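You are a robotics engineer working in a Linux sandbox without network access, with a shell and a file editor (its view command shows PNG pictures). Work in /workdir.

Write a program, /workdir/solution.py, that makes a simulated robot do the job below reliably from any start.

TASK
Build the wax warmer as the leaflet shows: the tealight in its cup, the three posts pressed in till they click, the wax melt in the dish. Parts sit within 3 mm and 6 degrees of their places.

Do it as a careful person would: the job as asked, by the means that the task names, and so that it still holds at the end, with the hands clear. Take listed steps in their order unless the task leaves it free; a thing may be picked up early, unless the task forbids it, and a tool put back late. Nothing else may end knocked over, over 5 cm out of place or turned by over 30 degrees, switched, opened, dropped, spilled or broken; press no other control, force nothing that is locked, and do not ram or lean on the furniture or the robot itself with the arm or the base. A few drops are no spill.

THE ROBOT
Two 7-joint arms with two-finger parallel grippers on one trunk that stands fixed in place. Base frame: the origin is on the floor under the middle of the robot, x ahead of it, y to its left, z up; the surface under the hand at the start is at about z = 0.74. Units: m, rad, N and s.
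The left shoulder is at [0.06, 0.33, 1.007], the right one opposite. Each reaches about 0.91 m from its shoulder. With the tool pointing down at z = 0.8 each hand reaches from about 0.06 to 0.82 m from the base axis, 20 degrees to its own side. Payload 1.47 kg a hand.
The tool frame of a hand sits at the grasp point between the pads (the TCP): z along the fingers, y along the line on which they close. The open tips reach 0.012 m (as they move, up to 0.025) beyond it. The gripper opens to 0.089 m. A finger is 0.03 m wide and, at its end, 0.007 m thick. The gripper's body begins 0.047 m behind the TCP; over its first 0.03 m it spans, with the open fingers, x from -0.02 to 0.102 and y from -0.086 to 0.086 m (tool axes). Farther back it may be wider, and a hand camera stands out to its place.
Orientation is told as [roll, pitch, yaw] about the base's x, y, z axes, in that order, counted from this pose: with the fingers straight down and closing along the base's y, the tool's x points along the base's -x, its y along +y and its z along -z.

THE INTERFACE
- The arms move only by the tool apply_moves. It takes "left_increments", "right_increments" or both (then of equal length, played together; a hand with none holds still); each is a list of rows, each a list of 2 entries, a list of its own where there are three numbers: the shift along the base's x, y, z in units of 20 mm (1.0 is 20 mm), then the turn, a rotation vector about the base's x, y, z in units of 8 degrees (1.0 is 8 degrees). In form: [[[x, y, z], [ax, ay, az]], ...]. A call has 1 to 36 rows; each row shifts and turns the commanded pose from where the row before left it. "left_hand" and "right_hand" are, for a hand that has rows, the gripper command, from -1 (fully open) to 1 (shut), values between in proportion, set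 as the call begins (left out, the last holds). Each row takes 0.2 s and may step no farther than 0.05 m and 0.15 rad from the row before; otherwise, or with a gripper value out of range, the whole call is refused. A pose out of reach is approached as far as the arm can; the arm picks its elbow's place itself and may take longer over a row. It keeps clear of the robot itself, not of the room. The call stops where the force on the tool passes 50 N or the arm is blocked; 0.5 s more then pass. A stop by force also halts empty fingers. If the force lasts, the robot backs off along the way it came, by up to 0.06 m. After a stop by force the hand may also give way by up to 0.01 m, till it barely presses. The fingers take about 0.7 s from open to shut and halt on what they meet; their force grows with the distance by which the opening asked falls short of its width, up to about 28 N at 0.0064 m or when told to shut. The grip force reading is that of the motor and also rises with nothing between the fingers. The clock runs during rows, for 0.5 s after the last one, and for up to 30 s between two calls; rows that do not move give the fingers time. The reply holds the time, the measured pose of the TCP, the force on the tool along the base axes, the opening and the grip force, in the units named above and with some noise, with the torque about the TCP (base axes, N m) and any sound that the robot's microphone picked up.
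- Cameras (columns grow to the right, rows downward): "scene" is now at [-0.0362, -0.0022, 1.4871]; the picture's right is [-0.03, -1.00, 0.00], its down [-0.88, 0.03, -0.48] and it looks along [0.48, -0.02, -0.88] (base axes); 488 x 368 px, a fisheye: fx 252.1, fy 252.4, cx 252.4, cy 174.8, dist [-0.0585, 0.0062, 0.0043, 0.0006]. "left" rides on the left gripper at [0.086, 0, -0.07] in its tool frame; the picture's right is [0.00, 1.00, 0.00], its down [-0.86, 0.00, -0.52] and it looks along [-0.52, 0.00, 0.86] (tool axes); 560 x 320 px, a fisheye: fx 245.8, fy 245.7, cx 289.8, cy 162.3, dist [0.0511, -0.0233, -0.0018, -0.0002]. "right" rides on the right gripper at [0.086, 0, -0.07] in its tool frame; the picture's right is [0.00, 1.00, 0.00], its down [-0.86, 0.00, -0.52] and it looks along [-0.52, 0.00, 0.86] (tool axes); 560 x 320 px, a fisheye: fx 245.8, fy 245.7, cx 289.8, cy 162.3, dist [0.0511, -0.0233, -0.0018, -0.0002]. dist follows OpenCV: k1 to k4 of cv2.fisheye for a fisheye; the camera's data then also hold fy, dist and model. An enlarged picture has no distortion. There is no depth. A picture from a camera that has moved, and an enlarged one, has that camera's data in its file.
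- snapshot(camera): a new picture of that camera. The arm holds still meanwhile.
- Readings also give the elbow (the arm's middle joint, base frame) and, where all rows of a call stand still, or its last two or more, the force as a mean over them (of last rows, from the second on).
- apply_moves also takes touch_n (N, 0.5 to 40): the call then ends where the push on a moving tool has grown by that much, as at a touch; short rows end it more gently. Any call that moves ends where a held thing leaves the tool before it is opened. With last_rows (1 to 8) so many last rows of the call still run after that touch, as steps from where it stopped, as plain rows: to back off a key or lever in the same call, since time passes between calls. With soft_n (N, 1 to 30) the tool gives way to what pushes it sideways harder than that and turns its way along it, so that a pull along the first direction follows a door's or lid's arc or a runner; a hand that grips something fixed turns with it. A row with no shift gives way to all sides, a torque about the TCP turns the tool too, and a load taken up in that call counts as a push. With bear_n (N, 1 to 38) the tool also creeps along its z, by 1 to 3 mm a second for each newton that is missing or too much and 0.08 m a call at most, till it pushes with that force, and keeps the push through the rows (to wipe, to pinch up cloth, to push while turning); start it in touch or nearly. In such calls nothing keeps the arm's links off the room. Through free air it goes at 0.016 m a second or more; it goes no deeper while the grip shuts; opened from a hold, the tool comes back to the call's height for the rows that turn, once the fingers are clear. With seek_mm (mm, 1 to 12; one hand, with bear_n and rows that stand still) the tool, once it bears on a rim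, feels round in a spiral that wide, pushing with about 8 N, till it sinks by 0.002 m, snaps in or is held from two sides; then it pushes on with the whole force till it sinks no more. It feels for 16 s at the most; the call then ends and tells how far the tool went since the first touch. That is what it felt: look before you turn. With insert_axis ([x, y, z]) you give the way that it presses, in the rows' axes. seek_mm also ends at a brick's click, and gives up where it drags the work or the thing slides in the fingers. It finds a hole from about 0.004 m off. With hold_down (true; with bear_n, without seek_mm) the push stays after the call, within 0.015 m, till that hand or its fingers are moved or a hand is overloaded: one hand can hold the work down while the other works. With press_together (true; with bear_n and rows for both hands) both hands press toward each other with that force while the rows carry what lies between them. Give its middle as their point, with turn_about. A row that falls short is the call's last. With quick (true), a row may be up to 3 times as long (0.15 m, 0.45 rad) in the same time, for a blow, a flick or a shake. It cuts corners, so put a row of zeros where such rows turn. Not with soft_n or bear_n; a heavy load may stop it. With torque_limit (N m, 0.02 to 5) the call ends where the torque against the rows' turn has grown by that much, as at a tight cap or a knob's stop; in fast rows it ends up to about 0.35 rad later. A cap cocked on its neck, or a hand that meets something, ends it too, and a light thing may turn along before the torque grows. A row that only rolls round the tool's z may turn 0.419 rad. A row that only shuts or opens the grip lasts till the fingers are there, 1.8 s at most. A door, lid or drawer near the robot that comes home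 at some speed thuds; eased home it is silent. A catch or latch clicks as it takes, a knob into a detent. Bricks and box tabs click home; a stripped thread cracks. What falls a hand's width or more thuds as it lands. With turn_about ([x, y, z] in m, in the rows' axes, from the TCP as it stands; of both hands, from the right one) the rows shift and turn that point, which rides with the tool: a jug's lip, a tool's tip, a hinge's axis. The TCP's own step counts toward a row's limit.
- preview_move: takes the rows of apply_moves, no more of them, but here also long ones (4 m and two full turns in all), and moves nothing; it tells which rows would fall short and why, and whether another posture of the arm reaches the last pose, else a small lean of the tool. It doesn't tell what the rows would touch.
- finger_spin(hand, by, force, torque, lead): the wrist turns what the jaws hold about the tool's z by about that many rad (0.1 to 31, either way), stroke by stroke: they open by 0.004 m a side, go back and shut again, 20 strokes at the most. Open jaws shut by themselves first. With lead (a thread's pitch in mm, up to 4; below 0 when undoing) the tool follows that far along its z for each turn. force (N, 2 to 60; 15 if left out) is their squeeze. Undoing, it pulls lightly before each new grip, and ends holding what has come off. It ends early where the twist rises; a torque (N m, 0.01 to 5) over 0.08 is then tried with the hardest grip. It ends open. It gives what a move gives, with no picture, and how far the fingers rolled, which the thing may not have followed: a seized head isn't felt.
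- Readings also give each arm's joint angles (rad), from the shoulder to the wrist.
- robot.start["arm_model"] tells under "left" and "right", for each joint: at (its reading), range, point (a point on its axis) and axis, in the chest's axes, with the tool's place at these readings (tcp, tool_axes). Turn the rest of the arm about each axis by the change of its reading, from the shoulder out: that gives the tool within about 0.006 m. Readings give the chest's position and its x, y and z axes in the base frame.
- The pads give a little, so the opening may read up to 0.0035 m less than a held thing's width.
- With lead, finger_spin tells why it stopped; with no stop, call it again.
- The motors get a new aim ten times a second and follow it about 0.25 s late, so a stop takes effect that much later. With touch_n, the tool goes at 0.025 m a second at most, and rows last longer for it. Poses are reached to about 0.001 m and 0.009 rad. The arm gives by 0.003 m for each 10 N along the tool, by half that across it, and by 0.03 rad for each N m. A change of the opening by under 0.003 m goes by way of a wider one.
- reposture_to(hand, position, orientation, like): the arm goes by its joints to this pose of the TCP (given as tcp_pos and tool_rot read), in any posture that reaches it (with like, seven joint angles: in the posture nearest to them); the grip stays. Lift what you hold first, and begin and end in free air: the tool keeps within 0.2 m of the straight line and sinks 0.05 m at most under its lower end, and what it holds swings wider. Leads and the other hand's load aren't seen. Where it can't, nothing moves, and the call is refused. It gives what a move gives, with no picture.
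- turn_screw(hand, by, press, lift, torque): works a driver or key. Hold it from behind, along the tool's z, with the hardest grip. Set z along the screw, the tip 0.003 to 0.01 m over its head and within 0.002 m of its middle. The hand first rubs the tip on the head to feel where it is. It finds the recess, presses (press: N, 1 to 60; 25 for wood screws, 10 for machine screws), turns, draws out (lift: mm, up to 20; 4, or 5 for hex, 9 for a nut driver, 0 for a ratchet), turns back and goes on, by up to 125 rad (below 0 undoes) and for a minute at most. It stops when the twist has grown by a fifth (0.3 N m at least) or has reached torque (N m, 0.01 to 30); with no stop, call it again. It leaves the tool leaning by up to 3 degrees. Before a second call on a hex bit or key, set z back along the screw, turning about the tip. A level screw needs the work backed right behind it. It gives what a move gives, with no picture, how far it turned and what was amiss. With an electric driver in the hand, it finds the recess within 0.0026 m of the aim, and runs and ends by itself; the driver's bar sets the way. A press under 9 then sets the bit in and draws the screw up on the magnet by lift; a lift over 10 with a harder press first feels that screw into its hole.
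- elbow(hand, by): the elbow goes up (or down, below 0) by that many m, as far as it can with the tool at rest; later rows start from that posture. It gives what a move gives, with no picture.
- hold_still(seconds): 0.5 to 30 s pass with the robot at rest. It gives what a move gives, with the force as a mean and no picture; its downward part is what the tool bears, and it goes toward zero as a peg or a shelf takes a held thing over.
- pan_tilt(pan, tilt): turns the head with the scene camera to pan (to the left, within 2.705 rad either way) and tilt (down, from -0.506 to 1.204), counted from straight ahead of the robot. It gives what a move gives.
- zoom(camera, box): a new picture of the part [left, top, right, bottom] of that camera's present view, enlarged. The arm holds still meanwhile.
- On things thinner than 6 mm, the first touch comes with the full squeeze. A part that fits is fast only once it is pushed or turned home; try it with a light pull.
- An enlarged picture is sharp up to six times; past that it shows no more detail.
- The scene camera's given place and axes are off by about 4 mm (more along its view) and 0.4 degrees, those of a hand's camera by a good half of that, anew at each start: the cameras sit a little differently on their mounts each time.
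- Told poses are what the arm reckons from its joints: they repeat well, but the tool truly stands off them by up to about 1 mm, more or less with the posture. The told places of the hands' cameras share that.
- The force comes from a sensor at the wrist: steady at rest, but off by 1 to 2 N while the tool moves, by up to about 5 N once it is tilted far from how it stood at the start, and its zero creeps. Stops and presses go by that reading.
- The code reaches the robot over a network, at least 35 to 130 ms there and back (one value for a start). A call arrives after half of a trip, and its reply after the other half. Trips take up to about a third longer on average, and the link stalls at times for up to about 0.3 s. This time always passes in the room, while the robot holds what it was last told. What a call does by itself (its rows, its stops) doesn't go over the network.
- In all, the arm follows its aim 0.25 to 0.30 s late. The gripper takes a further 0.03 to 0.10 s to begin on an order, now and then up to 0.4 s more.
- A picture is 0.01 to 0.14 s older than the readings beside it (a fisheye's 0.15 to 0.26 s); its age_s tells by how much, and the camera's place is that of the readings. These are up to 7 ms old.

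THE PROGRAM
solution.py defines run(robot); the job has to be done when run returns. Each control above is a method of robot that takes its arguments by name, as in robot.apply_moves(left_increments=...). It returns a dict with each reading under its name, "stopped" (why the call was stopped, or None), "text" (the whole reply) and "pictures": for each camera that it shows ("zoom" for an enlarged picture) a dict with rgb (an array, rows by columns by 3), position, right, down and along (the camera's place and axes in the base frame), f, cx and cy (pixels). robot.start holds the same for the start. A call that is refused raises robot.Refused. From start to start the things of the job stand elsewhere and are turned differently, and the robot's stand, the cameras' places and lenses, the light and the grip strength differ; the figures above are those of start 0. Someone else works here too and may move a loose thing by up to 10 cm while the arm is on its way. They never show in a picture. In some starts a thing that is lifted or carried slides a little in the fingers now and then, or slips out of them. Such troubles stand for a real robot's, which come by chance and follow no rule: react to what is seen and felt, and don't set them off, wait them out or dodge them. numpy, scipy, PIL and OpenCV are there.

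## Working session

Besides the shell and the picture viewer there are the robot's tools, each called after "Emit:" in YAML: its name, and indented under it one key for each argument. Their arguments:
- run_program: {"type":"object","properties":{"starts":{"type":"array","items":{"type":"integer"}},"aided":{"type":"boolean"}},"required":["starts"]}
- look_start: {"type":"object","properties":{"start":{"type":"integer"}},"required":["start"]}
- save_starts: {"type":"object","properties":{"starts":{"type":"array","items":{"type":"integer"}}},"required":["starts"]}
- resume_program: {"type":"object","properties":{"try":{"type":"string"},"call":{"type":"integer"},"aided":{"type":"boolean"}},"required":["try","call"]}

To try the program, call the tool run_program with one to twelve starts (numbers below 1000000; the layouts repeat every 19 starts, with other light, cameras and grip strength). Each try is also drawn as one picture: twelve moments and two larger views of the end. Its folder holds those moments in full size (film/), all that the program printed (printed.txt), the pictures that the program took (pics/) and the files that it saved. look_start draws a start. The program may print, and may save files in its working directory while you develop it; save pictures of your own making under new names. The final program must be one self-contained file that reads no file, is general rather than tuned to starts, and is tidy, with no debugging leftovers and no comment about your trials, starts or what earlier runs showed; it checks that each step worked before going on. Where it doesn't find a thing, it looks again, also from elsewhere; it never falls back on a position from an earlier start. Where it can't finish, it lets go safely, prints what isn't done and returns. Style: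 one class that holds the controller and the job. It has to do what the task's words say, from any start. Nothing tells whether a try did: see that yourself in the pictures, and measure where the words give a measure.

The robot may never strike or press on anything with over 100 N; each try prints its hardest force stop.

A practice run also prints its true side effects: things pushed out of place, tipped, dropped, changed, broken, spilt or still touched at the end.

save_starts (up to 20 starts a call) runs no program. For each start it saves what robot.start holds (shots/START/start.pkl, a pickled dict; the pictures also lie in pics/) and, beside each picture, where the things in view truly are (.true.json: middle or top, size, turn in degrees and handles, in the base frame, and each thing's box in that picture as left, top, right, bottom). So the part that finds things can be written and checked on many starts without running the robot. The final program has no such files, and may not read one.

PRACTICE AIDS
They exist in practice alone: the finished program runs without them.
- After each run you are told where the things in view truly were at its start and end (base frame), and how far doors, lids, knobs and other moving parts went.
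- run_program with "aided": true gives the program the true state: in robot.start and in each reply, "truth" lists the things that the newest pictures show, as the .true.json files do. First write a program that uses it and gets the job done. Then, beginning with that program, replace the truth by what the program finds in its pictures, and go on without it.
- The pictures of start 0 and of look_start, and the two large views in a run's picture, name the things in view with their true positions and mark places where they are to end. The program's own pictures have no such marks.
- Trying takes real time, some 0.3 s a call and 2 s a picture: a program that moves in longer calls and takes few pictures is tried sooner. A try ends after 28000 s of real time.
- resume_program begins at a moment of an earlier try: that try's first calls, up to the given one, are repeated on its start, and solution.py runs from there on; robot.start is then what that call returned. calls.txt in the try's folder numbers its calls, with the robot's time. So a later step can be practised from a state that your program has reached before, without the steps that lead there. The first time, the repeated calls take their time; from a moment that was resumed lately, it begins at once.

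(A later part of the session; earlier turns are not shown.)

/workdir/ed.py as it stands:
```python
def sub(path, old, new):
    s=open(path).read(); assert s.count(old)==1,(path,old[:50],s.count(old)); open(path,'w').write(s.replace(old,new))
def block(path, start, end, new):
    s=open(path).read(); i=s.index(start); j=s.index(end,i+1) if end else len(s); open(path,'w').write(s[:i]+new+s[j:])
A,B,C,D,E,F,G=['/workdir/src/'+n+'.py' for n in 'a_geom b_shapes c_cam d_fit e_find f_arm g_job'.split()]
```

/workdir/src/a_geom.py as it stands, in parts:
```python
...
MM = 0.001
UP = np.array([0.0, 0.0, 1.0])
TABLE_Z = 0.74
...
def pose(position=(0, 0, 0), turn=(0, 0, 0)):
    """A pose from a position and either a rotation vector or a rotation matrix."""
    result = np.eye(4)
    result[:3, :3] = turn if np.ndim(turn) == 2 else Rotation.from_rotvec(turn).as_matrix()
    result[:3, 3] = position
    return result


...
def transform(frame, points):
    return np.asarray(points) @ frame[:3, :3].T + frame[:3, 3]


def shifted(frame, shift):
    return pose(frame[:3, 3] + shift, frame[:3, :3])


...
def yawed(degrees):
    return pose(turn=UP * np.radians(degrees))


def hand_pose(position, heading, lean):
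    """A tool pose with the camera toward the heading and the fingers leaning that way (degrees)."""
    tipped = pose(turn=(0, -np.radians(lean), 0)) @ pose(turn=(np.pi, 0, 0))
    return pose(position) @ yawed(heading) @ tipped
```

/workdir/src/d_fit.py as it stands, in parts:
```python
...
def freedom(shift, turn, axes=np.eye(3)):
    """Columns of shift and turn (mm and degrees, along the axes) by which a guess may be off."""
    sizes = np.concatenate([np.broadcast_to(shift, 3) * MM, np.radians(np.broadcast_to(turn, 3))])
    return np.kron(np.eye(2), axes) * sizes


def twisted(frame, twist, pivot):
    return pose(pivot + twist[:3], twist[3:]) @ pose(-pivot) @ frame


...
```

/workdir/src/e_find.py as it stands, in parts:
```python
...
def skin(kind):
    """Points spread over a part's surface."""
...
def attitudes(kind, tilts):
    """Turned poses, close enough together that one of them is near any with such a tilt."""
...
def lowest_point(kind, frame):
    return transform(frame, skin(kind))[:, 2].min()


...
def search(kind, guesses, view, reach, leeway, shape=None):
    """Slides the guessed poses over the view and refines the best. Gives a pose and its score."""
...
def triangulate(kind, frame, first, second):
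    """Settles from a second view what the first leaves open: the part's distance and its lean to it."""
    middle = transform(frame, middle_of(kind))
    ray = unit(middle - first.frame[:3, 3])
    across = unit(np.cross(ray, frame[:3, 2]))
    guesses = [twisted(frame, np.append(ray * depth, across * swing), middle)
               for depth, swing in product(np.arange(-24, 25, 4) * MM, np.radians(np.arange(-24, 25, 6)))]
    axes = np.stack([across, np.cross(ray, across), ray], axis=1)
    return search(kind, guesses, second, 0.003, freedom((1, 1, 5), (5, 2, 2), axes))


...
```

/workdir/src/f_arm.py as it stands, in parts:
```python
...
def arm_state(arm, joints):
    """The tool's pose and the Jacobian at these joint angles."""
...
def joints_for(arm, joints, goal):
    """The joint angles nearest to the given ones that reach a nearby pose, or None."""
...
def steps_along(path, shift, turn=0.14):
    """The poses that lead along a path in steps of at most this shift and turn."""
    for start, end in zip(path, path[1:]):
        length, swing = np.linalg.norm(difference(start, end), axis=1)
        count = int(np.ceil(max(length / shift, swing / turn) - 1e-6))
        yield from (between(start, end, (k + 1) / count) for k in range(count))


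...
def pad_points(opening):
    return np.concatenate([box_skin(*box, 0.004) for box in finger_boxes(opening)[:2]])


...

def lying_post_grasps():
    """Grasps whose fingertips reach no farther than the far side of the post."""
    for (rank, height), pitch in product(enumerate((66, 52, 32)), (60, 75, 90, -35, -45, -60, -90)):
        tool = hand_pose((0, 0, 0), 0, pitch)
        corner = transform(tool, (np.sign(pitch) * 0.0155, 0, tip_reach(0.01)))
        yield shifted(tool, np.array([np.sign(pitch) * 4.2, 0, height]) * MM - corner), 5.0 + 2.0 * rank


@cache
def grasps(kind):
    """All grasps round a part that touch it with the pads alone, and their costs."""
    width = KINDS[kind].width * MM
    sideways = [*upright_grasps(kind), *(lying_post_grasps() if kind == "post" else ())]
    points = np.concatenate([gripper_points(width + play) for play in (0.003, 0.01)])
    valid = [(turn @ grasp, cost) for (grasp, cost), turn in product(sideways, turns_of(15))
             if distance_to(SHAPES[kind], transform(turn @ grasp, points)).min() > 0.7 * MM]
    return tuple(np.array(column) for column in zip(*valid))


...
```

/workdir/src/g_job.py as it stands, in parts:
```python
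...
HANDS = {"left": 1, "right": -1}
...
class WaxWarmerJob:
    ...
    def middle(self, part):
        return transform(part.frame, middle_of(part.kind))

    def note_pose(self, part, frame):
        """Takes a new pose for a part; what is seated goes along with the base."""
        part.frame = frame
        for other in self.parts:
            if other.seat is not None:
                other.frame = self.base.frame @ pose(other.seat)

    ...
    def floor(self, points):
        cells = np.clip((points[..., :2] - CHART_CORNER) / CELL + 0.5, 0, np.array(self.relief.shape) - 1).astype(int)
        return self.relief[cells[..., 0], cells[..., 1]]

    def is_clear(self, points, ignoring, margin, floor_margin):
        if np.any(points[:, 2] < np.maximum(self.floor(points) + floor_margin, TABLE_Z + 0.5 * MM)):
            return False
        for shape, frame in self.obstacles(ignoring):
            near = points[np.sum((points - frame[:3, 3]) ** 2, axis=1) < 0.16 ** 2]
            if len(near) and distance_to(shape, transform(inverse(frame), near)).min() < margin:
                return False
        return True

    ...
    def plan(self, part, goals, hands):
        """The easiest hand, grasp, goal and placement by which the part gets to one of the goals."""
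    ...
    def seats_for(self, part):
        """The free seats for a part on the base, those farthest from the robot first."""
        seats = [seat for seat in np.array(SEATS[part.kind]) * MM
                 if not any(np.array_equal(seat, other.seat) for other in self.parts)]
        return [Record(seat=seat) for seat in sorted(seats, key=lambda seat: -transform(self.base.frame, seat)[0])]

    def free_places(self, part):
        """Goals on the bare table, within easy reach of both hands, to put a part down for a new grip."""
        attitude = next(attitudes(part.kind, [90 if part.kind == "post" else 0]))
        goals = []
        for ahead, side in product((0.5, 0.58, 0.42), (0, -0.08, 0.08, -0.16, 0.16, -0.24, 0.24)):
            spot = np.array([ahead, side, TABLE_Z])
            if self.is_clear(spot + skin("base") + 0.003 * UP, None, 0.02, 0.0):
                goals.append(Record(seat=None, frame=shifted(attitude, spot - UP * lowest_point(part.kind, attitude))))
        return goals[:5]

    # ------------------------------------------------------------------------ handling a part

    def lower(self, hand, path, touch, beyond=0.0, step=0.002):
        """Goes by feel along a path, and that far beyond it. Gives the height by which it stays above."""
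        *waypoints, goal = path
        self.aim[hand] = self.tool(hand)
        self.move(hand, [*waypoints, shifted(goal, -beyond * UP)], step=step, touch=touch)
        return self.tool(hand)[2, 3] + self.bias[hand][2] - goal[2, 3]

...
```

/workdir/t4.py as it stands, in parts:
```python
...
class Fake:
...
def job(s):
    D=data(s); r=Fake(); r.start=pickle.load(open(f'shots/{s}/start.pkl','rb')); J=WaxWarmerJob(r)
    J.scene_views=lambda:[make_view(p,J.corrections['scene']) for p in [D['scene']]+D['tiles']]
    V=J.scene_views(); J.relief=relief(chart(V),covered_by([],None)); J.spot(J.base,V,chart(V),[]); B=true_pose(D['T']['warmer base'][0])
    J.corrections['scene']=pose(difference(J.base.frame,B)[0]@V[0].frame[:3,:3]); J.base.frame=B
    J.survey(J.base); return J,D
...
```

View /workdir/pics/m.png

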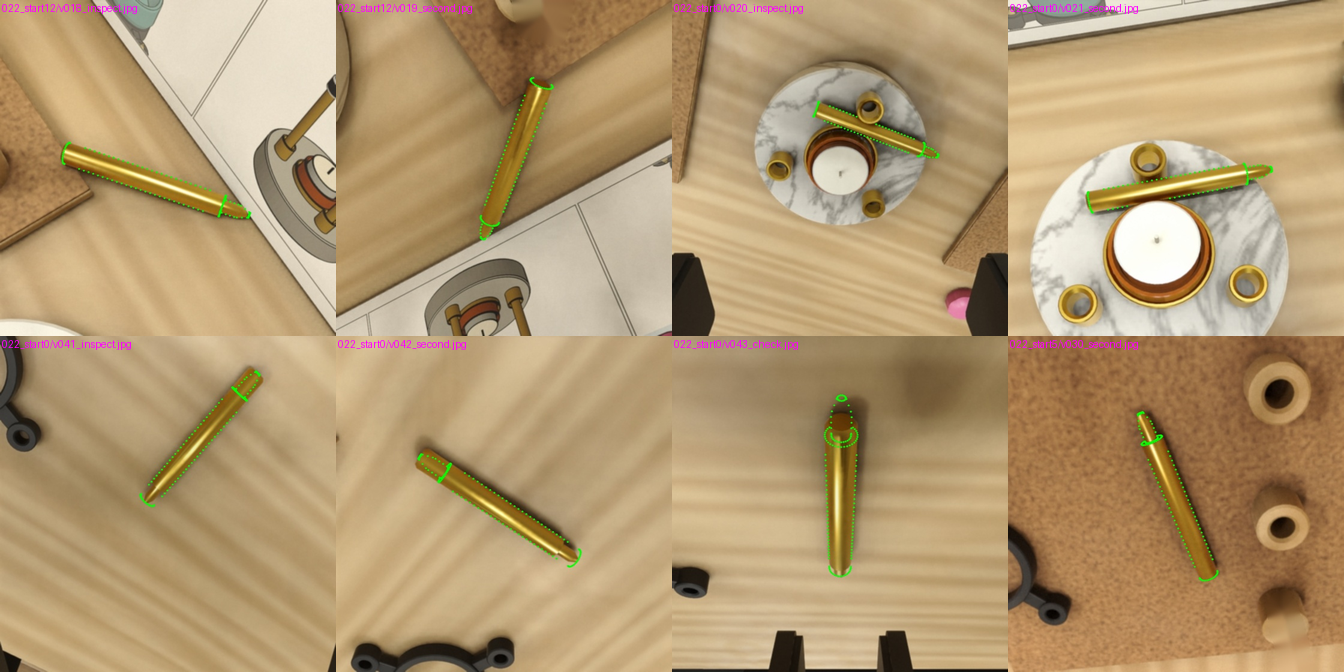

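```bash
cd /workdir && python - <<'P'
from ed import *
block(F,'def lying_post_grasps','@cache\ndef grasps','''def lying_post_grasps():
    """Grasps whose fingertips reach no farther than the far side of the post."""
    for (rank, height), pitch in product(enumerate((62, 44, 24, 8)), (60, 75, 90, 105, 120, -35, -45, -60, -90)):
        tool, side = hand_pose((0, 0, 0), 0, pitch), np.sign(pitch)
        pads = transform(tool, pad_points(0.01)) * (side, 1, 1)
        axis = pads[:, 0].max() - 4.2 * MM
        yield shifted(tool, (-side * axis, 0, height * MM - pads[pads[:, 0] > axis, 2].mean())), 5.0 + 2.0 * rank


''')
sub(E,'''    guesses = [twisted(frame, np.append(ray * depth, across * swing), middle)
               for depth, swing in product(np.arange(-24, 25, 4) * MM, np.radians(np.arange(-24, 25, 6)))]
    axes = np.stack([across, np.cross(ray, across), ray], axis=1)
    return search(kind, guesses, second, 0.003, freedom((1, 1, 5), (5, 2, 2), axes))
''','''    leeway = freedom((1, 1, 5), (5, 2, 2), np.stack([across, np.cross(ray, across), ray], axis=1))
    fits = []
    for flip in (0, np.pi):
        guesses = [twisted(frame, np.append(ray * depth, across * (flip + swing)), middle)
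                   for depth, swing in product(np.arange(-24, 25, 4) * MM, np.radians(np.arange(-24, 25, 6)))]
        fit, score = search(kind, guesses, second, 0.004, leeway)
        fits.append((score + search(kind, [fit], first, 0.004, freedom(2, 2))[1] - 0.01 * flip, fit, score))
    return max(fits, key=lambda entry: entry[0])[1:]
''')
sub(E,'"""Settles from a second view what the first leaves open: the part\'s distance and its lean to it."""','"""Settles from a second view what the first leaves open: distance, lean, and which end is which."""')
sub(G,'''        if np.any(points[:, 2] < np.maximum(self.floor(points) + floor_margin, TABLE_Z + 0.5 * MM)):''','''        if np.any(points[:, 2] < np.maximum(self.floor(points) + floor_margin, TABLE_Z - MM)):''')
block(G,'    def free_places(','    # ------------------------------------------------------------------------ handling','''    def free_places(self, part):
        """Goals on the bare table, within easy reach of both hands, to put a part down for a new grip."""
        attitude = next(attitudes(part.kind, [90 if part.kind == "post" else 0]))
        attitude = shifted(attitude, -UP * lowest_point(part.kind, attitude))
        spots = [np.array([ahead, side, TABLE_Z]) for ahead, side in product(np.arange(0.34, 0.7, 0.04), np.arange(-0.32, 0.33, 0.04))]
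        spots = sorted((spot for spot in spots if self.is_clear(spot + skin("base") + 0.003 * UP, None, 0.015, 0.0)),
                       key=lambda spot: np.hypot(spot[0] - 0.52, spot[1] / 2))
        return [Record(seat=None, frame=pose(spot) @ yawed(turn) @ attitude)
                for turn, spot in product((0, 50, -50, 100, -100), spots[:6:2])]

''')
P
cat > t7.py <<'P'
from t4 import *
import os
rng=np.random.default_rng(int(sys.argv[1]))
def world(s):
    f=f'/tmp/w{s}.pkl'
    if not os.path.exists(f):
        J,D=job(s); pickle.dump((J.relief,[p.frame for p in (J.base,*J.parts)]),open(f,'wb'))
    r=Fake(); r.start=pickle.load(open(f'shots/{s}/start.pkl','rb')); J=WaxWarmerJob(r); J.relief,F=pickle.load(open(f,'rb'))
    for p,fr in zip((J.base,*J.parts),F): p.frame=fr
    J.holders=[p.frame for p in J.parts if p.kind=='post']
    for h in HANDS:
        J.aim[h]=hand_pose((0.5,0.42*HANDS[h],1.08),0,35); q=np.array([0,-0.4,0,2.3,0,0.9,0.])
        for g in steps_along([arm_state(J.arms[h],q)[0],J.aim[h]],0.03): q=joints_for(J.arms[h],q,g)
        J.readings[h+'_joint angles']=q
    return J
if __name__=='__main__':
  for s in map(int,sys.argv[2:]):
    J=world(s); out=[]; t=time.time()
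    for p in J.parts[:4]: p.seat=J.seats_for(p)[0].seat
    J.note_pose(J.base,J.base.frame); part=J.parts[4]; n=0
    while n<12:
        c=J.base.frame[:3,3]+(J.holders[1][:3,3]-J.base.frame[:3,3])*rng.uniform(0,1)+rng.normal(0,0.08,3)
        fr=pose(c)@yawed(rng.uniform(0,360))@next(attitudes('post',[90])); fl=J.floor(transform(fr,skin('post'))).max()
        fr=shifted(fr,UP*(fl-lowest_point('post',fr)))
        if fl>0.752 or c[0]>0.82 or not J.is_clear(transform(fr,skin('post'))+MM*UP,part,0,0): continue
        n+=1; part.frame=fr; res=''
        for k in range(3):
            pl=J.plan(part,J.seats_for(part),list(HANDS))
            if pl: res+='S'; break
            pl=J.plan(part,J.free_places(part),list(HANDS))
            if not pl: res+='X'+str(np.round(J.middle(part)[:2],2))+str(np.round(part.frame[:2,2],1)); break
            res+='r'; part.frame=pl.goal.frame
        out.append(res)
    print(s,*out,f'{time.time()-t:.0f}s',flush=True)
P
export OMP_NUM_THREADS=1; (python t7.py 0 12 4 5 > o1 2>&1 & python t7.py 1 0 14 16 >o2 2>&1; wait); cat o1 o2
```

```text
12 S rS rS X[ 0.6  -0.01][1.  0.2] S S rS S S rS X[0.69 0.03][ 0.1 -1. ] X[ 0.69 -0.06][0.3 1. ] 21s
4 rS S S S rS S S rS S S S S 8s
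5 rS S S S S rS S S rS S S S 11s
0 S rS rS S S S S rS S X[ 0.64 -0.01][-1.   0.2] X[ 0.77 -0.09][0.8 0.5] S 16s
14 S S S S S S S S S S S S 7s
16 S S S S S S S S X[ 0.79 -0.09][-0.9  0.4] S S rS 6s
```

```bash
cd /workdir && ls && cat make.sh && wc -l src/*
```

```text
F.pkl
brief.sh
bundle.py
debug_tail.py
dev.py
ed.py
fing.py
h_drop.py
h_trace.py
lib0.py
m2.py
m3.py
m4.py
m5.py
m6.py
m7.py
make.sh
measure.py
mont.py
o1
o2
old
pics
runs
shots
side.py
solution.py
src
start0
t1.py
t2.py
t3.py
t4.py
t5.py
t6.py
t7.py
tab.py
#!/bin/bash
cd /workdir
if [ "$1" = final ]; then cat src/*.py | grep -v '# DEBUG$' > solution.py; else cat src/*.py debug_tail.py $1 > solution.py; fi
python -c "import ast;ast.parse(open('solution.py').read())"; wc -l solution.py
   77 src/a_geom.py
  128 src/b_shapes.py
   40 src/c_cam.py
   82 src/d_fit.py
  260 src/e_find.py
  169 src/f_arm.py
  643 src/g_job.py
 1399 total
```

```bash
cd /workdir && cat src/a_geom.py src/b_shapes.py src/c_cam.py
```

```text
"""Builds the wax warmer: cup, tealight, three posts, ring, dish and wax melt, in that order.

Poses are 4 x 4 matrices in the base frame. A part's origin is the middle of its underside and
its z is its axis. Lengths are in m, except in the shape tables, which are in mm.
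"""
from contextlib import suppress
from functools import cache
from itertools import product
from types import SimpleNamespace as Record

import cv2
import numpy as np
from scipy import ndimage
from scipy.spatial.transform import Rotation

MM = 0.001
UP = np.array([0.0, 0.0, 1.0])
TABLE_Z = 0.74
BOARD_THICKNESS = 0.009
SLIDE = 0.25  # the share of its height by which a held part may sink in the fingers


# ---------------------------------------------------------------------------- poses

def pose(position=(0, 0, 0), turn=(0, 0, 0)):
    """A pose from a position and either a rotation vector or a rotation matrix."""
    result = np.eye(4)
    result[:3, :3] = turn if np.ndim(turn) == 2 else Rotation.from_rotvec(turn).as_matrix()
    result[:3, 3] = position
    return result


def inverse(frame):
    return pose(-frame[:3, :3].T @ frame[:3, 3], frame[:3, :3].T)


def transform(frame, points):
    return np.asarray(points) @ frame[:3, :3].T + frame[:3, 3]


def shifted(frame, shift):
    return pose(frame[:3, 3] + shift, frame[:3, :3])


def difference(start, end):
    """The shift and the rotation vector, in base axes, that lead from one pose to another."""
    turn = Rotation.from_matrix(end[:3, :3] @ start[:3, :3].T).as_rotvec()
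    return end[:3, 3] - start[:3, 3], turn


def between(start, end, share):
    shift, turn = difference(start, end)
    return pose(start[:3, 3] + share * shift, pose(turn=share * turn)[:3, :3] @ start[:3, :3])


def unit(vectors):
    return vectors / (np.linalg.norm(vectors, axis=-1, keepdims=True) + 1e-12)


def angle(first, second):
    return np.degrees(np.arccos(np.clip(np.dot(first, second), -1, 1)))


def pointed(frame, axis):
    """The pose turned the shortest way so that its z lies along the axis."""
    turn = unit(np.cross(frame[:3, 2], axis) + 1e-9 * frame[:3, 0]) * np.radians(angle(frame[:3, 2], axis))
    return pose(frame[:3, 3], pose(turn=turn)[:3, :3] @ frame[:3, :3])


def yawed(degrees):
    return pose(turn=UP * np.radians(degrees))


def hand_pose(position, heading, lean):
    """A tool pose with the camera toward the heading and the fingers leaning that way (degrees)."""
    tipped = pose(turn=(0, -np.radians(lean), 0)) @ pose(turn=(np.pi, 0, 0))
    return pose(position) @ yawed(heading) @ tipped


# ---------------------------------------------------------------------------- shapes

GRID_MM = 0.25
GRID_MARGIN_MM = 30


def lathe(profile, edges, places=((0, 0, 0),), ripple=0.0):
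    """Solids of revolution: an (r, z) outline, its corners that show as edges, where copies stand."""
    profile = np.array(profile, float)
    rows, columns = ((profile.max(axis=0)[::-1] + 2 * GRID_MARGIN_MM) / GRID_MM).astype(int)
    free = np.ones((rows, columns), np.uint8)
    cv2.fillPoly(free, [np.round((profile + (0, GRID_MARGIN_MM)) / GRID_MM).astype(np.int32)], 0)
    grid = (ndimage.distance_transform_edt(free) - ndimage.distance_transform_edt(1 - free)) * GRID_MM * MM
    return [Record(profile=profile * MM, edges=edges, grid=grid, ripple=ripple * MM, at=np.array(at) * MM)
            for at in places]


def placed(shape, offset):
    return [Record(**{**vars(solid), "at": solid.at + offset}) for solid in shape]


def triple(radius, height):
    return [(radius * np.cos(turn), radius * np.sin(turn), height) for turn in np.radians([0, 120, 240])]


SHAPES = {
    "base": (lathe([(0, 0), (61, 0), (63, 3.7), (63, 24.6), (61.5, 26), (0, 26)], [3])
             + lathe([(23.9, 0), (26.6, 0), (26.7, 4.6), (25.3, 5), (23.7, 3.6)], [0, 1, 2, 4], [(0, 0, 26)])
             + lathe([(5.35, 0), (8.55, 0), (8.65, 13.6), (7, 14.2), (5.3, 12.2)], [0, 1, 2, 4], triple(44, 26))),
    "cup": lathe([(0, 0), (21.8, 0), (23, 1.2), (23, 14.4), (22.4, 15), (21.1, 15), (19.65, 13.5), (19.65, 3), (0, 3)],
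                 [2, 3, 5, 6]),
    "tealight": lathe([(0, 0), (18, 0), (19, 1), (19, 18), (0.9, 18.5), (0.9, 25), (0, 25)], [2, 3]),
    "post": lathe([(0, 0), (4, 0), (5, 1), (5, 78), (3, 78), (3, 85.5), (1.2, 91), (0, 91)], [2, 3, 4, 6]),
    "ring": (lathe([(22.2, 0), (27.4, 0), (27.4, 9.4), (23.2, 10), (22.1, 8.8)], [0, 1, 2, 4])
             + lathe([(4.5, 0), (7.7, 0.4), (7.7, 9.4), (4.3, 10), (3.55, 9.2), (3.55, 1)], [1, 2, 4], triple(44, 0))
             + lathe([(0, 0), (4.5, 0), (4.5, 7), (0, 7)], [], triple(32, 0))),
    "dish": lathe([(0, 0), (19, 0), (21.2, 2), (21.2, 7), (26.5, 7), (29, 11), (29, 23.2), (28.4, 24), (26, 24),
                   (21, 11), (0, 11)], [1, 4, 5, 7, 8, 9]),
    "melt": lathe([(0, 0), (15.5, 0), (16.3, 1), (16.3, 13), (10, 16.5), (0, 18.5)], [2, 3], ripple=0.7),
    "holder": lathe([(6, 0), (12, 0), (12, 19.2), (11.2, 20), (7.1, 20), (6, 19)], [2, 4]),
}

# colour: middle and tolerance of log(red / green), log(green / blue) and log(brightness).
# width: across the grip. tips: heights for the fingertips on the part, the best first.
# guard: how high the fingertips must stay on the seated part. step: the turn that leaves it alike.
KINDS = {
    "base": Record(colour=((0.04, 0.08, 5.3), (0.10, 0.12, 0.7))),
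    "cup": Record(colour=((0.72, 0.95, 4.2), (0.25, 0.55, 0.9)), width=46, tips=(4, 7, 10.5), guard=6, step=15),
    "tealight": Record(colour=((0.03, 0.08, 5.4), (0.10, 0.12, 0.6)), width=38, tips=(8, 11.5), guard=12.5, step=15),
    "post": Record(colour=((0.42, 1.20, 4.3), (0.20, 0.60, 1.0)), width=10, tips=(36, 50), guard=16, step=15),
    "ring": Record(colour=((0.08, 0.10, 3.8), (0.18, 0.24, 0.85)), width=55, tips=(2, 4), guard=-50, step=120),
    "dish": Record(colour=((-0.52, 0.02, 4.5), (0.38, 0.15, 1.0)), width=58, tips=(12, 16), guard=11, step=15),
    "melt": Record(colour=((0.60, -0.20, 4.8), (0.32, 0.20, 1.0)), width=33.5, tips=(6.5, 4.5), guard=14, step=15),
}


def distance_to(shape, points):
    """The distance from points in a part's frame to its surface, below zero inside it."""
    result = np.full(points.shape[:-1], np.inf)
    for solid in shape:
        radius = np.hypot(points[..., 0] - solid.at[0], points[..., 1] - solid.at[1])
        height = points[..., 2] - solid.at[2] + GRID_MARGIN_MM * MM
        row = np.clip(height / (GRID_MM * MM) + 0.5, 0, solid.grid.shape[0] - 1).astype(int)
        column = np.clip(radius / (GRID_MM * MM) + 0.5, 0, solid.grid.shape[1] - 1).astype(int)
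        result = np.minimum(result, solid.grid[row, column])
    return result


def circle_edge(solid, corner):
    radius, height = solid.profile[corner]
    turns = np.linspace(0, 2 * np.pi, int(16 * np.sqrt(radius / MM)), endpoint=False)

    def at(turn):
        reach = radius + solid.ripple * np.abs(np.cos(4 * turn))
        return np.stack([reach * np.cos(turn), reach * np.sin(turn), np.full_like(turn, height)], axis=1)

    return at(turns) + solid.at, unit(at(turns + 0.01) - at(turns - 0.01))


def side_edges(solid, eye):
    """The straight lines along which the outer walls turn away from the eye."""
    eye = eye - solid.at
    for low, high in zip(solid.profile, solid.profile[1:]):
        widening, rise = high - low
        if rise < 3.5 * MM:
            continue
        cosine = (low[0] + widening / rise * (eye[2] - low[1])) / (np.hypot(eye[0], eye[1]) + 1e-9)
        for side in (-1, 1) if abs(cosine) < 1 else ():
            turn = np.arctan2(eye[1], eye[0]) + side * np.arccos(cosine)
            rim = low + np.linspace(0.1, 0.9, int(2 + rise / (3 * MM)))[:, None] * (high - low)
            rim[:, 0] += solid.ripple * 2 / 3
            points = np.stack([rim[:, 0] * np.cos(turn), rim[:, 0] * np.sin(turn), rim[:, 1]], axis=1)
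            yield points + solid.at, np.tile(unit(points[-1] - points[0]), (len(points), 1))


def outline(shape, eye):
    """Points and tangents of the edges that show from the eye, all in the part's frame."""
    if isinstance(shape, tuple):
        return shape
    pieces = [circle_edge(solid, corner) for solid in shape for corner in solid.edges]
    pieces += [edge for solid in shape if solid.edges for edge in side_edges(solid, eye)]
    points, tangents = (np.concatenate(column) for column in zip(*pieces))
    shows = ~behind_shape(shape, points, eye)
    return points[shows], tangents[shows]


def behind_shape(shape, points, eye):
    hidden = np.zeros(len(points), bool)
    rays = unit(eye - points)
    for solid in shape:
        radius, height = solid.profile.max(axis=0)
        enter, leave = span_in_box(solid.at - (radius, radius, 0), solid.at + (radius, radius, height), points, rays)
        meets = (leave > enter + 0.5 * MM) & ~hidden
        if not meets.any():
            continue
        steps = enter[meets, None] + (leave - enter)[meets, None] * np.linspace(0.02, 0.98, 24)
        along = points[meets, None] + steps[..., None] * rays[meets, None]
        hidden[meets] = distance_to([solid], along).min(axis=1) < -0.4 * MM
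    return hidden


def span_in_box(low, high, points, rays):
    """How far along each ray it enters and leaves a box; it misses where it leaves first."""
    rays = np.where(np.abs(rays) < 1e-9, 1e-9, rays)
    first, second = (low - points) / rays, (high - points) / rays
    return np.maximum(np.minimum(first, second).max(axis=1), 0), np.maximum(first, second).min(axis=1)


# ---------------------------------------------------------------------------- pictures

def make_view(picture, correction=np.eye(4)):
    """A picture with its camera; the correction is the camera's true pose in its told frame."""
    axes = np.stack([picture["right"], picture["down"], picture["along"]], axis=1)
    told = pose(picture["position"], Rotation.from_matrix(axes).as_matrix())
    return Record(
        rgb=cv2.GaussianBlur(np.asarray(picture["rgb"], np.float32), (0, 0), 0.7),
        frame=told @ correction,
        focal=np.array([picture["f"], picture.get("fy", picture["f"])]),
        centre=np.array([picture["cx"], picture["cy"]]),
        dist=np.array(picture["dist"]) if picture.get("model") == "fisheye" else None,
        screens=[])


def project(view, points):
    local = transform(inverse(view.frame), points)
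    if view.dist is None:
        return local[..., :2] / np.maximum(local[..., 2:], MM) * view.focal + view.centre
    radius = np.linalg.norm(local[..., :2], axis=-1, keepdims=True) + 1e-12
    off_axis = np.arctan2(radius, local[..., 2:])
    bent = off_axis * np.polyval([*view.dist[::-1], 1], np.minimum(off_axis, 1.4) ** 2)
    return local[..., :2] / radius * bent * view.focal + view.centre


def pixel_size(view, point):
    return abs(transform(inverse(view.frame), point)[2]) / view.focal[0]


def sample(image, pixels):
    """The image's values at an array of pixels."""
    flat = np.asarray(pixels, np.float32).reshape(len(pixels), -1, 2)
    values = cv2.remap(image, flat, None, cv2.INTER_LINEAR, borderMode=cv2.BORDER_REPLICATE)
    return values.reshape(pixels.shape[:-1] + image.shape[2:])


def in_picture(view, pixels, margin=3):
    return np.all((pixels > margin) & (pixels < np.array(view.rgb.shape[1::-1]) - margin), axis=-1)
```

```bash
cd /workdir && cat src/d_fit.py src/e_find.py
```

```text
# ---------------------------------------------------------------------------- fitting shapes to pictures

def edge_strength(change, colour):
    """From 0 to 1: how much a change per pixel looks like an edge; hue counts more than shade."""
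    shade = np.sum(change * unit(colour + 8), axis=-1) ** 2
    hue = np.sum(change ** 2, axis=-1) - shade
    contrast = np.sqrt(shade + 9 * np.maximum(hue, 0)) / (np.linalg.norm(colour, axis=-1) + 40)
    return contrast ** 1.5 / (contrast ** 1.5 + 0.05 ** 1.5)


def screened(view, points):
    """Which points are hidden from the view by other things."""
    hidden = np.zeros(len(points), bool)
    for screen in view.screens:
        hidden |= screen(points, view.frame[:3, 3])
    return hidden


def seen_edges(shape, frame, view):
    """The part's edge points that the view shows: base-frame points, pixels and pixel normals."""
    eye = view.frame[:3, 3]
    points, tangents = outline(shape, transform(inverse(frame), eye))
    points, tangents = transform(frame, points), tangents @ frame[:3, :3].T
    pixels = project(view, points)
    shows = in_picture(view, pixels) & ~screened(view, points)
    along = unit(project(view, points + 1e-4 * tangents) - pixels)
    return points[shows], pixels[shows], along[shows][:, ::-1] * (1, -1)


def edge_peaks(view, pixels, normals, reach):
    """Offsets and strengths of the picture's edges along each normal, within reach pixels."""
    steps = np.arange(-reach - 2, reach + 3)
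    sideways = (normals[:, ::-1] * (1, -1))[:, None, None] * np.array([-3, -1.5, 0, 1.5, 3])[:, None]
    line = pixels[:, None] + steps[:, None] * normals[:, None]
    colours = sample(view.rgb, line[:, :, None] + sideways).mean(axis=2)
    change = (colours[:, 2:] - colours[:, :-2]) / 2
    strength = edge_strength(change, ndimage.uniform_filter1d(colours, 9, axis=1)[:, 1:-1])
    before, middle, after = strength[:, :-2], strength[:, 1:-1], strength[:, 2:]
    peak = (middle >= before) & (middle > after)
    fraction = np.clip((after - before) / (2 * (2 * middle - before - after) + 1e-9), -0.5, 0.5)
    return steps[2:-2] + fraction, middle * peak


def freedom(shift, turn, axes=np.eye(3)):
    """Columns of shift and turn (mm and degrees, along the axes) by which a guess may be off."""
    sizes = np.concatenate([np.broadcast_to(shift, 3) * MM, np.radians(np.broadcast_to(turn, 3))])
    return np.kron(np.eye(2), axes) * sizes


def twisted(frame, twist, pivot):
    return pose(pivot + twist[:3], twist[3:]) @ pose(-pivot) @ frame


def refine(shape, start, view, leeway, prior=None, pivot=None, widths=(6, 3, 1.5, 1)):
    """Fits a pose to the edges of a view. Gives the pose and the share of its edges found."""
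    prior = start if prior is None else prior
    anchor = np.zeros(3) if pivot is None else transform(inverse(prior), pivot)
    stiffness = np.linalg.inv(leeway @ leeway.T)
    frame, score = start, 0.0
    for width in widths:
        points, pixels, normals = seen_edges(shape, frame, view)
        if len(points) < 15:
            return frame, 0.0
        offsets, strengths = edge_peaks(view, pixels, normals, int(2.5 * width) + 2)
        slope = np.stack([np.sum((project(view, points + 1e-5 * axis) - pixels) * normals, axis=1) / 1e-5
                          for axis in np.eye(3)], axis=1)
        middle = transform(frame, anchor)
        jacobian = np.hstack([slope, np.cross(points - middle, slope)])
        moved = np.concatenate([middle - transform(prior, anchor), difference(prior, frame)[1]])
        twist = np.zeros(6)
        for spread in width * np.geomspace(1, 0.6, 6):
            match = strengths ** 2 * np.exp(-0.5 * ((offsets - (jacobian @ twist)[:, None]) / spread) ** 2)
            total = match.sum(axis=1) + 1e-9
            weighted = jacobian.T * (total / (total + 0.1) / (3 * spread ** 2 + 1))
            twist = np.linalg.solve(weighted @ jacobian + stiffness,
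                                    weighted @ ((match * offsets).sum(axis=1) / total) - stiffness @ moved)
        frame = twisted(frame, twist, middle)
        misses = (offsets - (jacobian @ twist)[:, None]) / max(0.8, 0.25 * MM / pixel_size(view, points[0]))
        score = float(np.mean(np.max(strengths * np.exp(-0.5 * misses ** 2), axis=1)))
    return frame, score


# ---------------------------------------------------------------------------- finding things

CELL = 0.002
CHART_LEVEL = TABLE_Z + BOARD_THICKNESS / 2
CHART_CORNER = np.array([0.2, -0.9])
CHART_CELLS = CHART_CORNER + CELL * np.moveaxis(np.mgrid[:440, :900], 0, -1)

# The ways a part may rest: its tilts, by how much a guess may be turned (degrees), and a handicap.
ROUND_STANCES = [([0, 12, 24], 8, 0), ([38, 52, 90], 8, 0.08), ([180], 8, 0.08)]
STANCES = {"base": [([0], (0.3, 0.3, 5), 0)],
           "ring": [([0, 14], 8, 0), ([26, 40], 8, 0.04)],
           "post": [([0, 5], 1.5, 0), ([90], (1, 1, 7), 0.06), ([30, 45, 58, 70, 80, 102], 7, 0.1)]}


def tints(rgb):
    logs = np.log(rgb + 12)
    return np.stack([logs[..., 0] - logs[..., 1], logs[..., 1] - logs[..., 2], logs.mean(axis=-1)], axis=-1)


def likeness(tint, kind):
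    """From 0 to 1: how well tints suit a part. Glazed parts may also mirror the lamp."""
    middle, tolerance = np.float32(KINDS[kind].colour)
    alike = 1 / (1 + np.sum(((tint - middle) / tolerance) ** 6, axis=-1))
    return np.maximum(alike, 0.5 * (tint[..., 2] > 5.5)) if kind in ("cup", "dish") else alike


@cache
def extent(kind):
    """The radius and the height of a part."""
    return np.max([solid.profile.max(axis=0) + (np.hypot(*solid.at[:2]), solid.at[2]) for solid in SHAPES[kind]], axis=0)


def middle_of(kind):
    return UP * extent(kind)[1] / 2


def size_of(kind):
    """The radius of the ball round a part's middle that holds it."""
    return np.hypot(*extent(kind) / (1, 2))


@cache
def turns_of(step):
    return np.array([yawed(turn) for turn in range(0, 360, step)])


@cache
def skin(kind):
    """Points spread over a part's surface."""
    points = []
    for solid in SHAPES[kind]:
        for low, high in zip(solid.profile, np.roll(solid.profile, -1, axis=0)):
            for radius, height in np.linspace(low, high, int(np.linalg.norm(high - low) / 0.008 + 0.8), endpoint=False):
                turns = np.linspace(0, 2 * np.pi, int(radius / 0.0012), endpoint=False)
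                points += [solid.at + (radius * np.cos(turn), radius * np.sin(turn), height) for turn in turns]
    return np.array(points)


def attitudes(kind, tilts):
    """Turned poses, close enough together that one of them is near any with such a tilt."""
    spins = range(0, {"base": 360, "ring": 120}.get(kind, 1), 10)
    for tilt in tilts:
        count = int(1 + np.sin(np.radians(tilt)) * size_of(kind) / 0.0013)
        for azimuth, spin in product(np.linspace(0, 360, count, endpoint=False), spins):
            yield yawed(azimuth) @ pose(turn=(0, -np.radians(tilt), 0)) @ yawed(spin) @ pose(-middle_of(kind))


def lowest_point(kind, frame):
    return transform(frame, skin(kind))[:, 2].min()


def resting_guesses(kind, tilts, eye, point, level):
    """Poses of a part that rests on a level with its middle on the ray to a point."""
    for attitude in attitudes(kind, tilts):
        height = level - lowest_point(kind, attitude)
        yield shifted(attitude, eye + (point - eye) * (height - eye[2]) / (point[2] - eye[2]))


def evidence_maps(view, kind, scale):
    """A shrunk picture's edges by their direction in eight maps, and a ninth of the part's colour."""
    small = cv2.resize(view.rgb, None, fx=scale, fy=scale, interpolation=cv2.INTER_AREA)
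    down, across = np.gradient(small, axis=(0, 1))
    colour = cv2.blur(small, (5, 5))
    edges = [edge_strength(0.6 * (across * np.cos(turn) + down * np.sin(turn)), colour)
             for turn in np.arange(8) * np.pi / 8]
    maps = [cv2.GaussianBlur(cv2.dilate(np.maximum(edges[k] - edges[k - 4], 0), None), (0, 0), 0.8) for k in range(8)]
    return np.float32(maps + [likeness(tints(small), kind)])


def colour_share(kind, shape, frame, view):
    """How much of a part has its colour, leaving out what other solids of the shape cover."""
    points = transform(frame, skin(kind))
    pixels = project(view, points)
    covered = shape_screen(shape[len(SHAPES[kind]):], frame)(points, view.frame[:3, 3])
    shows = in_picture(view, pixels) & ~screened(view, points) & ~covered
    return float(likeness(tints(sample(view.rgb, pixels[shows])), kind).mean()) if shows.any() else 0.0


def votes_for(kind, shape, guesses, view, reach):
    """For each guessed pose: how well it suits the view when slid by up to reach, and the slid pose."""
    size = pixel_size(view, guesses[0][:3, 3])
    scale = min(1.0, size / (0.8 * MM))
    span = int(reach / size * scale)
    maps = np.pad(evidence_maps(view, kind, scale), ((0, 0), (span, span), (span, span)))
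    windows = np.lib.stride_tricks.sliding_window_view(maps, (2 * span + 1,) * 2, axis=(1, 2))
    for guess in guesses:
        _, pixels, normals = seen_edges(shape, guess, view)
        inner = project(view, transform(guess, skin(kind)[::3]))
        inner = inner[in_picture(view, inner)]
        if len(pixels) < 15 or not len(inner):
            yield 0.0, guess
            continue
        layers = np.round(np.arctan2(normals[:, 1], normals[:, 0]) * 8 / np.pi).astype(int) % 8
        pixels, inner = (((spots + 0.5) * scale).astype(int) for spots in (pixels, inner))
        votes = (windows[layers, pixels[:, 1], pixels[:, 0]].mean(axis=0)
                 + 0.5 * windows[8, inner[:, 1], inner[:, 0]].mean(axis=0))
        row, column = np.unravel_index(votes.argmax(), votes.shape)
        slide = view.frame[:3, :2] @ (column - span, row - span) * size / scale
        ray = unit(guess[:3, 3] + slide - view.frame[:3, 3])
        yield votes.max(), shifted(guess, slide - ray * slide[2] / min(ray[2], -0.3))


def search(kind, guesses, view, reach, leeway, shape=None):
    """Slides the guessed poses over the view and refines the best. Gives a pose and its score."""
    guesses, shape = list(guesses), shape or SHAPES[kind]
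    widths = np.geomspace(max(2.5, 2 * MM / pixel_size(view, guesses[0][:3, 3])), 1, 5)
    fits = []
    for _, guess in sorted(votes_for(kind, shape, guesses, view, reach), key=lambda entry: -entry[0])[:4]:
        frame, score = refine(shape, guess, view, leeway, widths=widths)
        fits.append((frame, score * min(1.0, 0.3 + 1.4 * colour_share(kind, shape, frame, view))))
    return max(fits, key=lambda entry: entry[1])


def locate(kind, shape, view, point, reach, level=CHART_LEVEL):
    """A part's pose and score near a point. It counts as fallen only on clearly more evidence."""
    options = [(shape, *stance) for stance in STANCES.get(kind, ROUND_STANCES)]
    if kind == "post" and level == CHART_LEVEL:
        options.insert(0, (shape + SHAPES["holder"], *STANCES[kind][0]))
    fits = []
    for shape, tilts, turn, handicap in options:
        guesses = resting_guesses(kind, tilts, view.frame[:3, 3], point, level)
        frame, score = search(kind, guesses, view, reach, freedom((6, 6, 3), turn), shape)
        evidence = len(seen_edges(shape, frame, view)[0]) * max(score - handicap - 0.25, 0.01 * (score - handicap))
        fits.append((evidence, frame, score - handicap))
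        if fits[0][2] > 0.6:
            break
    return max(fits, key=lambda entry: entry[0])[1:]


def triangulate(kind, frame, first, second):
    """Settles from a second view what the first leaves open: distance, lean, and which end is which."""
    middle = transform(frame, middle_of(kind))
    ray = unit(middle - first.frame[:3, 3])
    across = unit(np.cross(ray, frame[:3, 2]))
    leeway = freedom((1, 1, 5), (5, 2, 2), np.stack([across, np.cross(ray, across), ray], axis=1))
    fits = []
    for flip in (0, np.pi):
        guesses = [twisted(frame, np.append(ray * depth, across * (flip + swing)), middle)
                   for depth, swing in product(np.arange(-24, 25, 4) * MM, np.radians(np.arange(-24, 25, 6)))]
        fit, score = search(kind, guesses, second, 0.004, leeway)
        fits.append((score + search(kind, [fit], first, 0.004, freedom(2, 2))[1] - 0.01 * flip, fit, score))
    return max(fits, key=lambda entry: entry[0])[1:]


def rested(kind, frame, view, levels, tolerance):
    """The pose slid along the line of sight onto the nearest of the levels, if one is near."""
    tilt = angle(frame[:3, 2], UP)
    if abs(tilt - 90) < 3:
        frame = pointed(frame @ pose(middle_of(kind)), unit(frame[:3, 2] * (1, 1, 0))) @ pose(-middle_of(kind))
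    levels = [TABLE_Z] if 12 < tilt < 27 else levels
    rise = min((level - lowest_point(kind, frame) for level in levels), key=abs)
    ray = transform(frame, middle_of(kind)) - view.frame[:3, 3]
    return shifted(frame, ray * rise / ray[2]) if abs(rise) < tolerance else frame


LAST = []  # DEBUG
def held_pose(kind, expected, own, side):
    """A held part's pose from two views. It may have sunk, or been pushed up or swung, between the pads."""
    shape, axes, pivot = SHAPES[kind], own.tool[:3, :3], transform(own.tool, UP * 0.015)
    downward = unit(axes[:, 1] * axes[2, 1] - UP)
    deepest = 0.006 + 1.2 * SLIDE * extent(kind)[1]
    slides = list(product(np.r_[0:deepest:0.002, -0.002:-deepest / 2:-0.002], (0, -0.003, 0.003), range(-20, 21, 4)))
    guesses = [twisted(expected, np.append(sunk * downward + aside * np.cross(downward, axes[:, 1]),
                                           np.radians(swing) * axes[:, 1]), pivot) for sunk, aside, swing in slides]
    doubts = np.array([0.03 * bool(sunk) + 0.06 * bool(aside) + 0.05 * bool(swing) + 0.004 * abs(swing)
                       for sunk, aside, swing in slides])
    votes = np.sum([[vote for vote, _ in votes_for(kind, shape, guesses, view, reach)]
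                    for view, reach in ((own, 0), (side, 0.001))], axis=0)
    fits, leeway = [], freedom((0.8, 0.5, 0.8), (0.6, 1, 0.6), axes)
    for k in {slides.index((0, 0, 0)), *np.argsort(doubts / 2 - votes)[:12]}:
        frame, score = refine(shape, guesses[k], own, leeway, pivot=pivot)
        fits.append((score + refine(shape, frame, side, leeway, widths=(3, 1.5, 1))[1] - doubts[k], frame))
        fits[-1] += (f"{score:.2f} {fits[-1][0]:.2f} {slides[k][0] / MM:.0f},{slides[k][1] / MM:.0f},{slides[k][2]}",)  # DEBUG
    LAST[:] = [max(fits, key=lambda entry: entry[0])[2]]  # DEBUG
    return max(fits, key=lambda entry: entry[0])[1]


def most_central(views, point):
    """The enlarged view that has the point nearest to its middle."""
    return min((view for view in views if view.dist is None),
               key=lambda view: np.linalg.norm(project(view, point) - len(view.rgb) / 2))


def chart(views):
    """The tints that the views show, laid out on the table; later views cover earlier ones."""
    points = np.dstack([CHART_CELLS, np.full(CHART_CELLS.shape[:2], CHART_LEVEL)])
    result = np.zeros(points.shape, np.float32)
    for view in views:
        pixels = project(view, points)
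        shows = in_picture(view, pixels)
        result[shows] = tints(sample(view.rgb, pixels)[shows])
    return result


def disc(diameter):
    return cv2.getStructuringElement(cv2.MORPH_ELLIPSE, (int(diameter / CELL) | 1,) * 2)


def patches(mask, width):
    """The regions of a chart's mask that are at least so wide, with their gaps and holes closed."""
    filled = np.uint8(ndimage.binary_fill_holes(cv2.morphologyEx(np.uint8(mask), cv2.MORPH_CLOSE, disc(0.006))))
    return cv2.morphologyEx(filled, cv2.MORPH_OPEN, disc(width))


def covered_by(parts, eye):
    """The chart's cells that these parts hide from the eye."""
    mask = np.zeros(CHART_CELLS.shape[:2], np.uint8)
    for part in parts:
        if part.frame is not None:
            rays = transform(part.frame, skin(part.kind)) - eye
            cells = ((eye + rays * (CHART_LEVEL - eye[2]) / rays[:, 2:])[:, :2] - CHART_CORNER) / CELL
            cv2.fillConvexPoly(mask, cv2.convexHull(np.int32(cells[:, ::-1] + 0.5)), 1)
    return mask > 0


def relief(tint, covered):
    """How high the fixtures on the table may stand: cork boards, cloth, and white card or basket."""
    smooth = cv2.GaussianBlur(tint, (0, 0), 1.5)
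    redder = (smooth - np.median(smooth[60:300, 250:650], axis=(0, 1))) @ (1, 0.5, -0.1)
    boards = patches((redder > 0.085) & (redder < 0.25), 0.08)
    for contour in cv2.findContours(boards, cv2.RETR_EXTERNAL, cv2.CHAIN_APPROX_SIMPLE)[0]:
        cv2.fillConvexPoly(boards, np.int32(np.round(cv2.boxPoints(cv2.minAreaRect(contour)))), 1)
    heights = BOARD_THICKNESS * cv2.erode(boards, None)
    white = (tint[..., 1] < 0.22) & (np.abs(tint[..., 0] - 0.04) < 0.12) & (tint[..., 2] > 4.3)
    for mask, tallest in ((tint[..., 0] < -0.15, 0.045), (white & ~covered, 0.27)):
        region = ndimage.binary_dilation(patches(mask, 0.16), iterations=28, mask=patches(mask, 0.065))
        inside = CELL * ndimage.distance_transform_edt(region)
        heights = np.maximum(heights, np.minimum(0.02 + 2.2 * inside, tallest) * region)
    return TABLE_Z + heights


def likely_spots(tint, kind, allowed, count):
    """The chart's places where a patch of the part's colour and size stands out the most."""
    size = max(SHAPES[kind][0].profile[:, 0].max(), 0.012) / CELL
    alike = likeness(tint, kind)
    standing_out = cv2.GaussianBlur(alike, (0, 0), 0.6 * size) - 0.7 * cv2.GaussianBlur(alike, (0, 0), 1.5 * size)
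    peaks = (standing_out == ndimage.maximum_filter(standing_out, int(0.05 / CELL))) & (standing_out > 0.03) & allowed
    return CHART_CELLS[peaks][np.argsort(-standing_out[peaks])[:count]]
```

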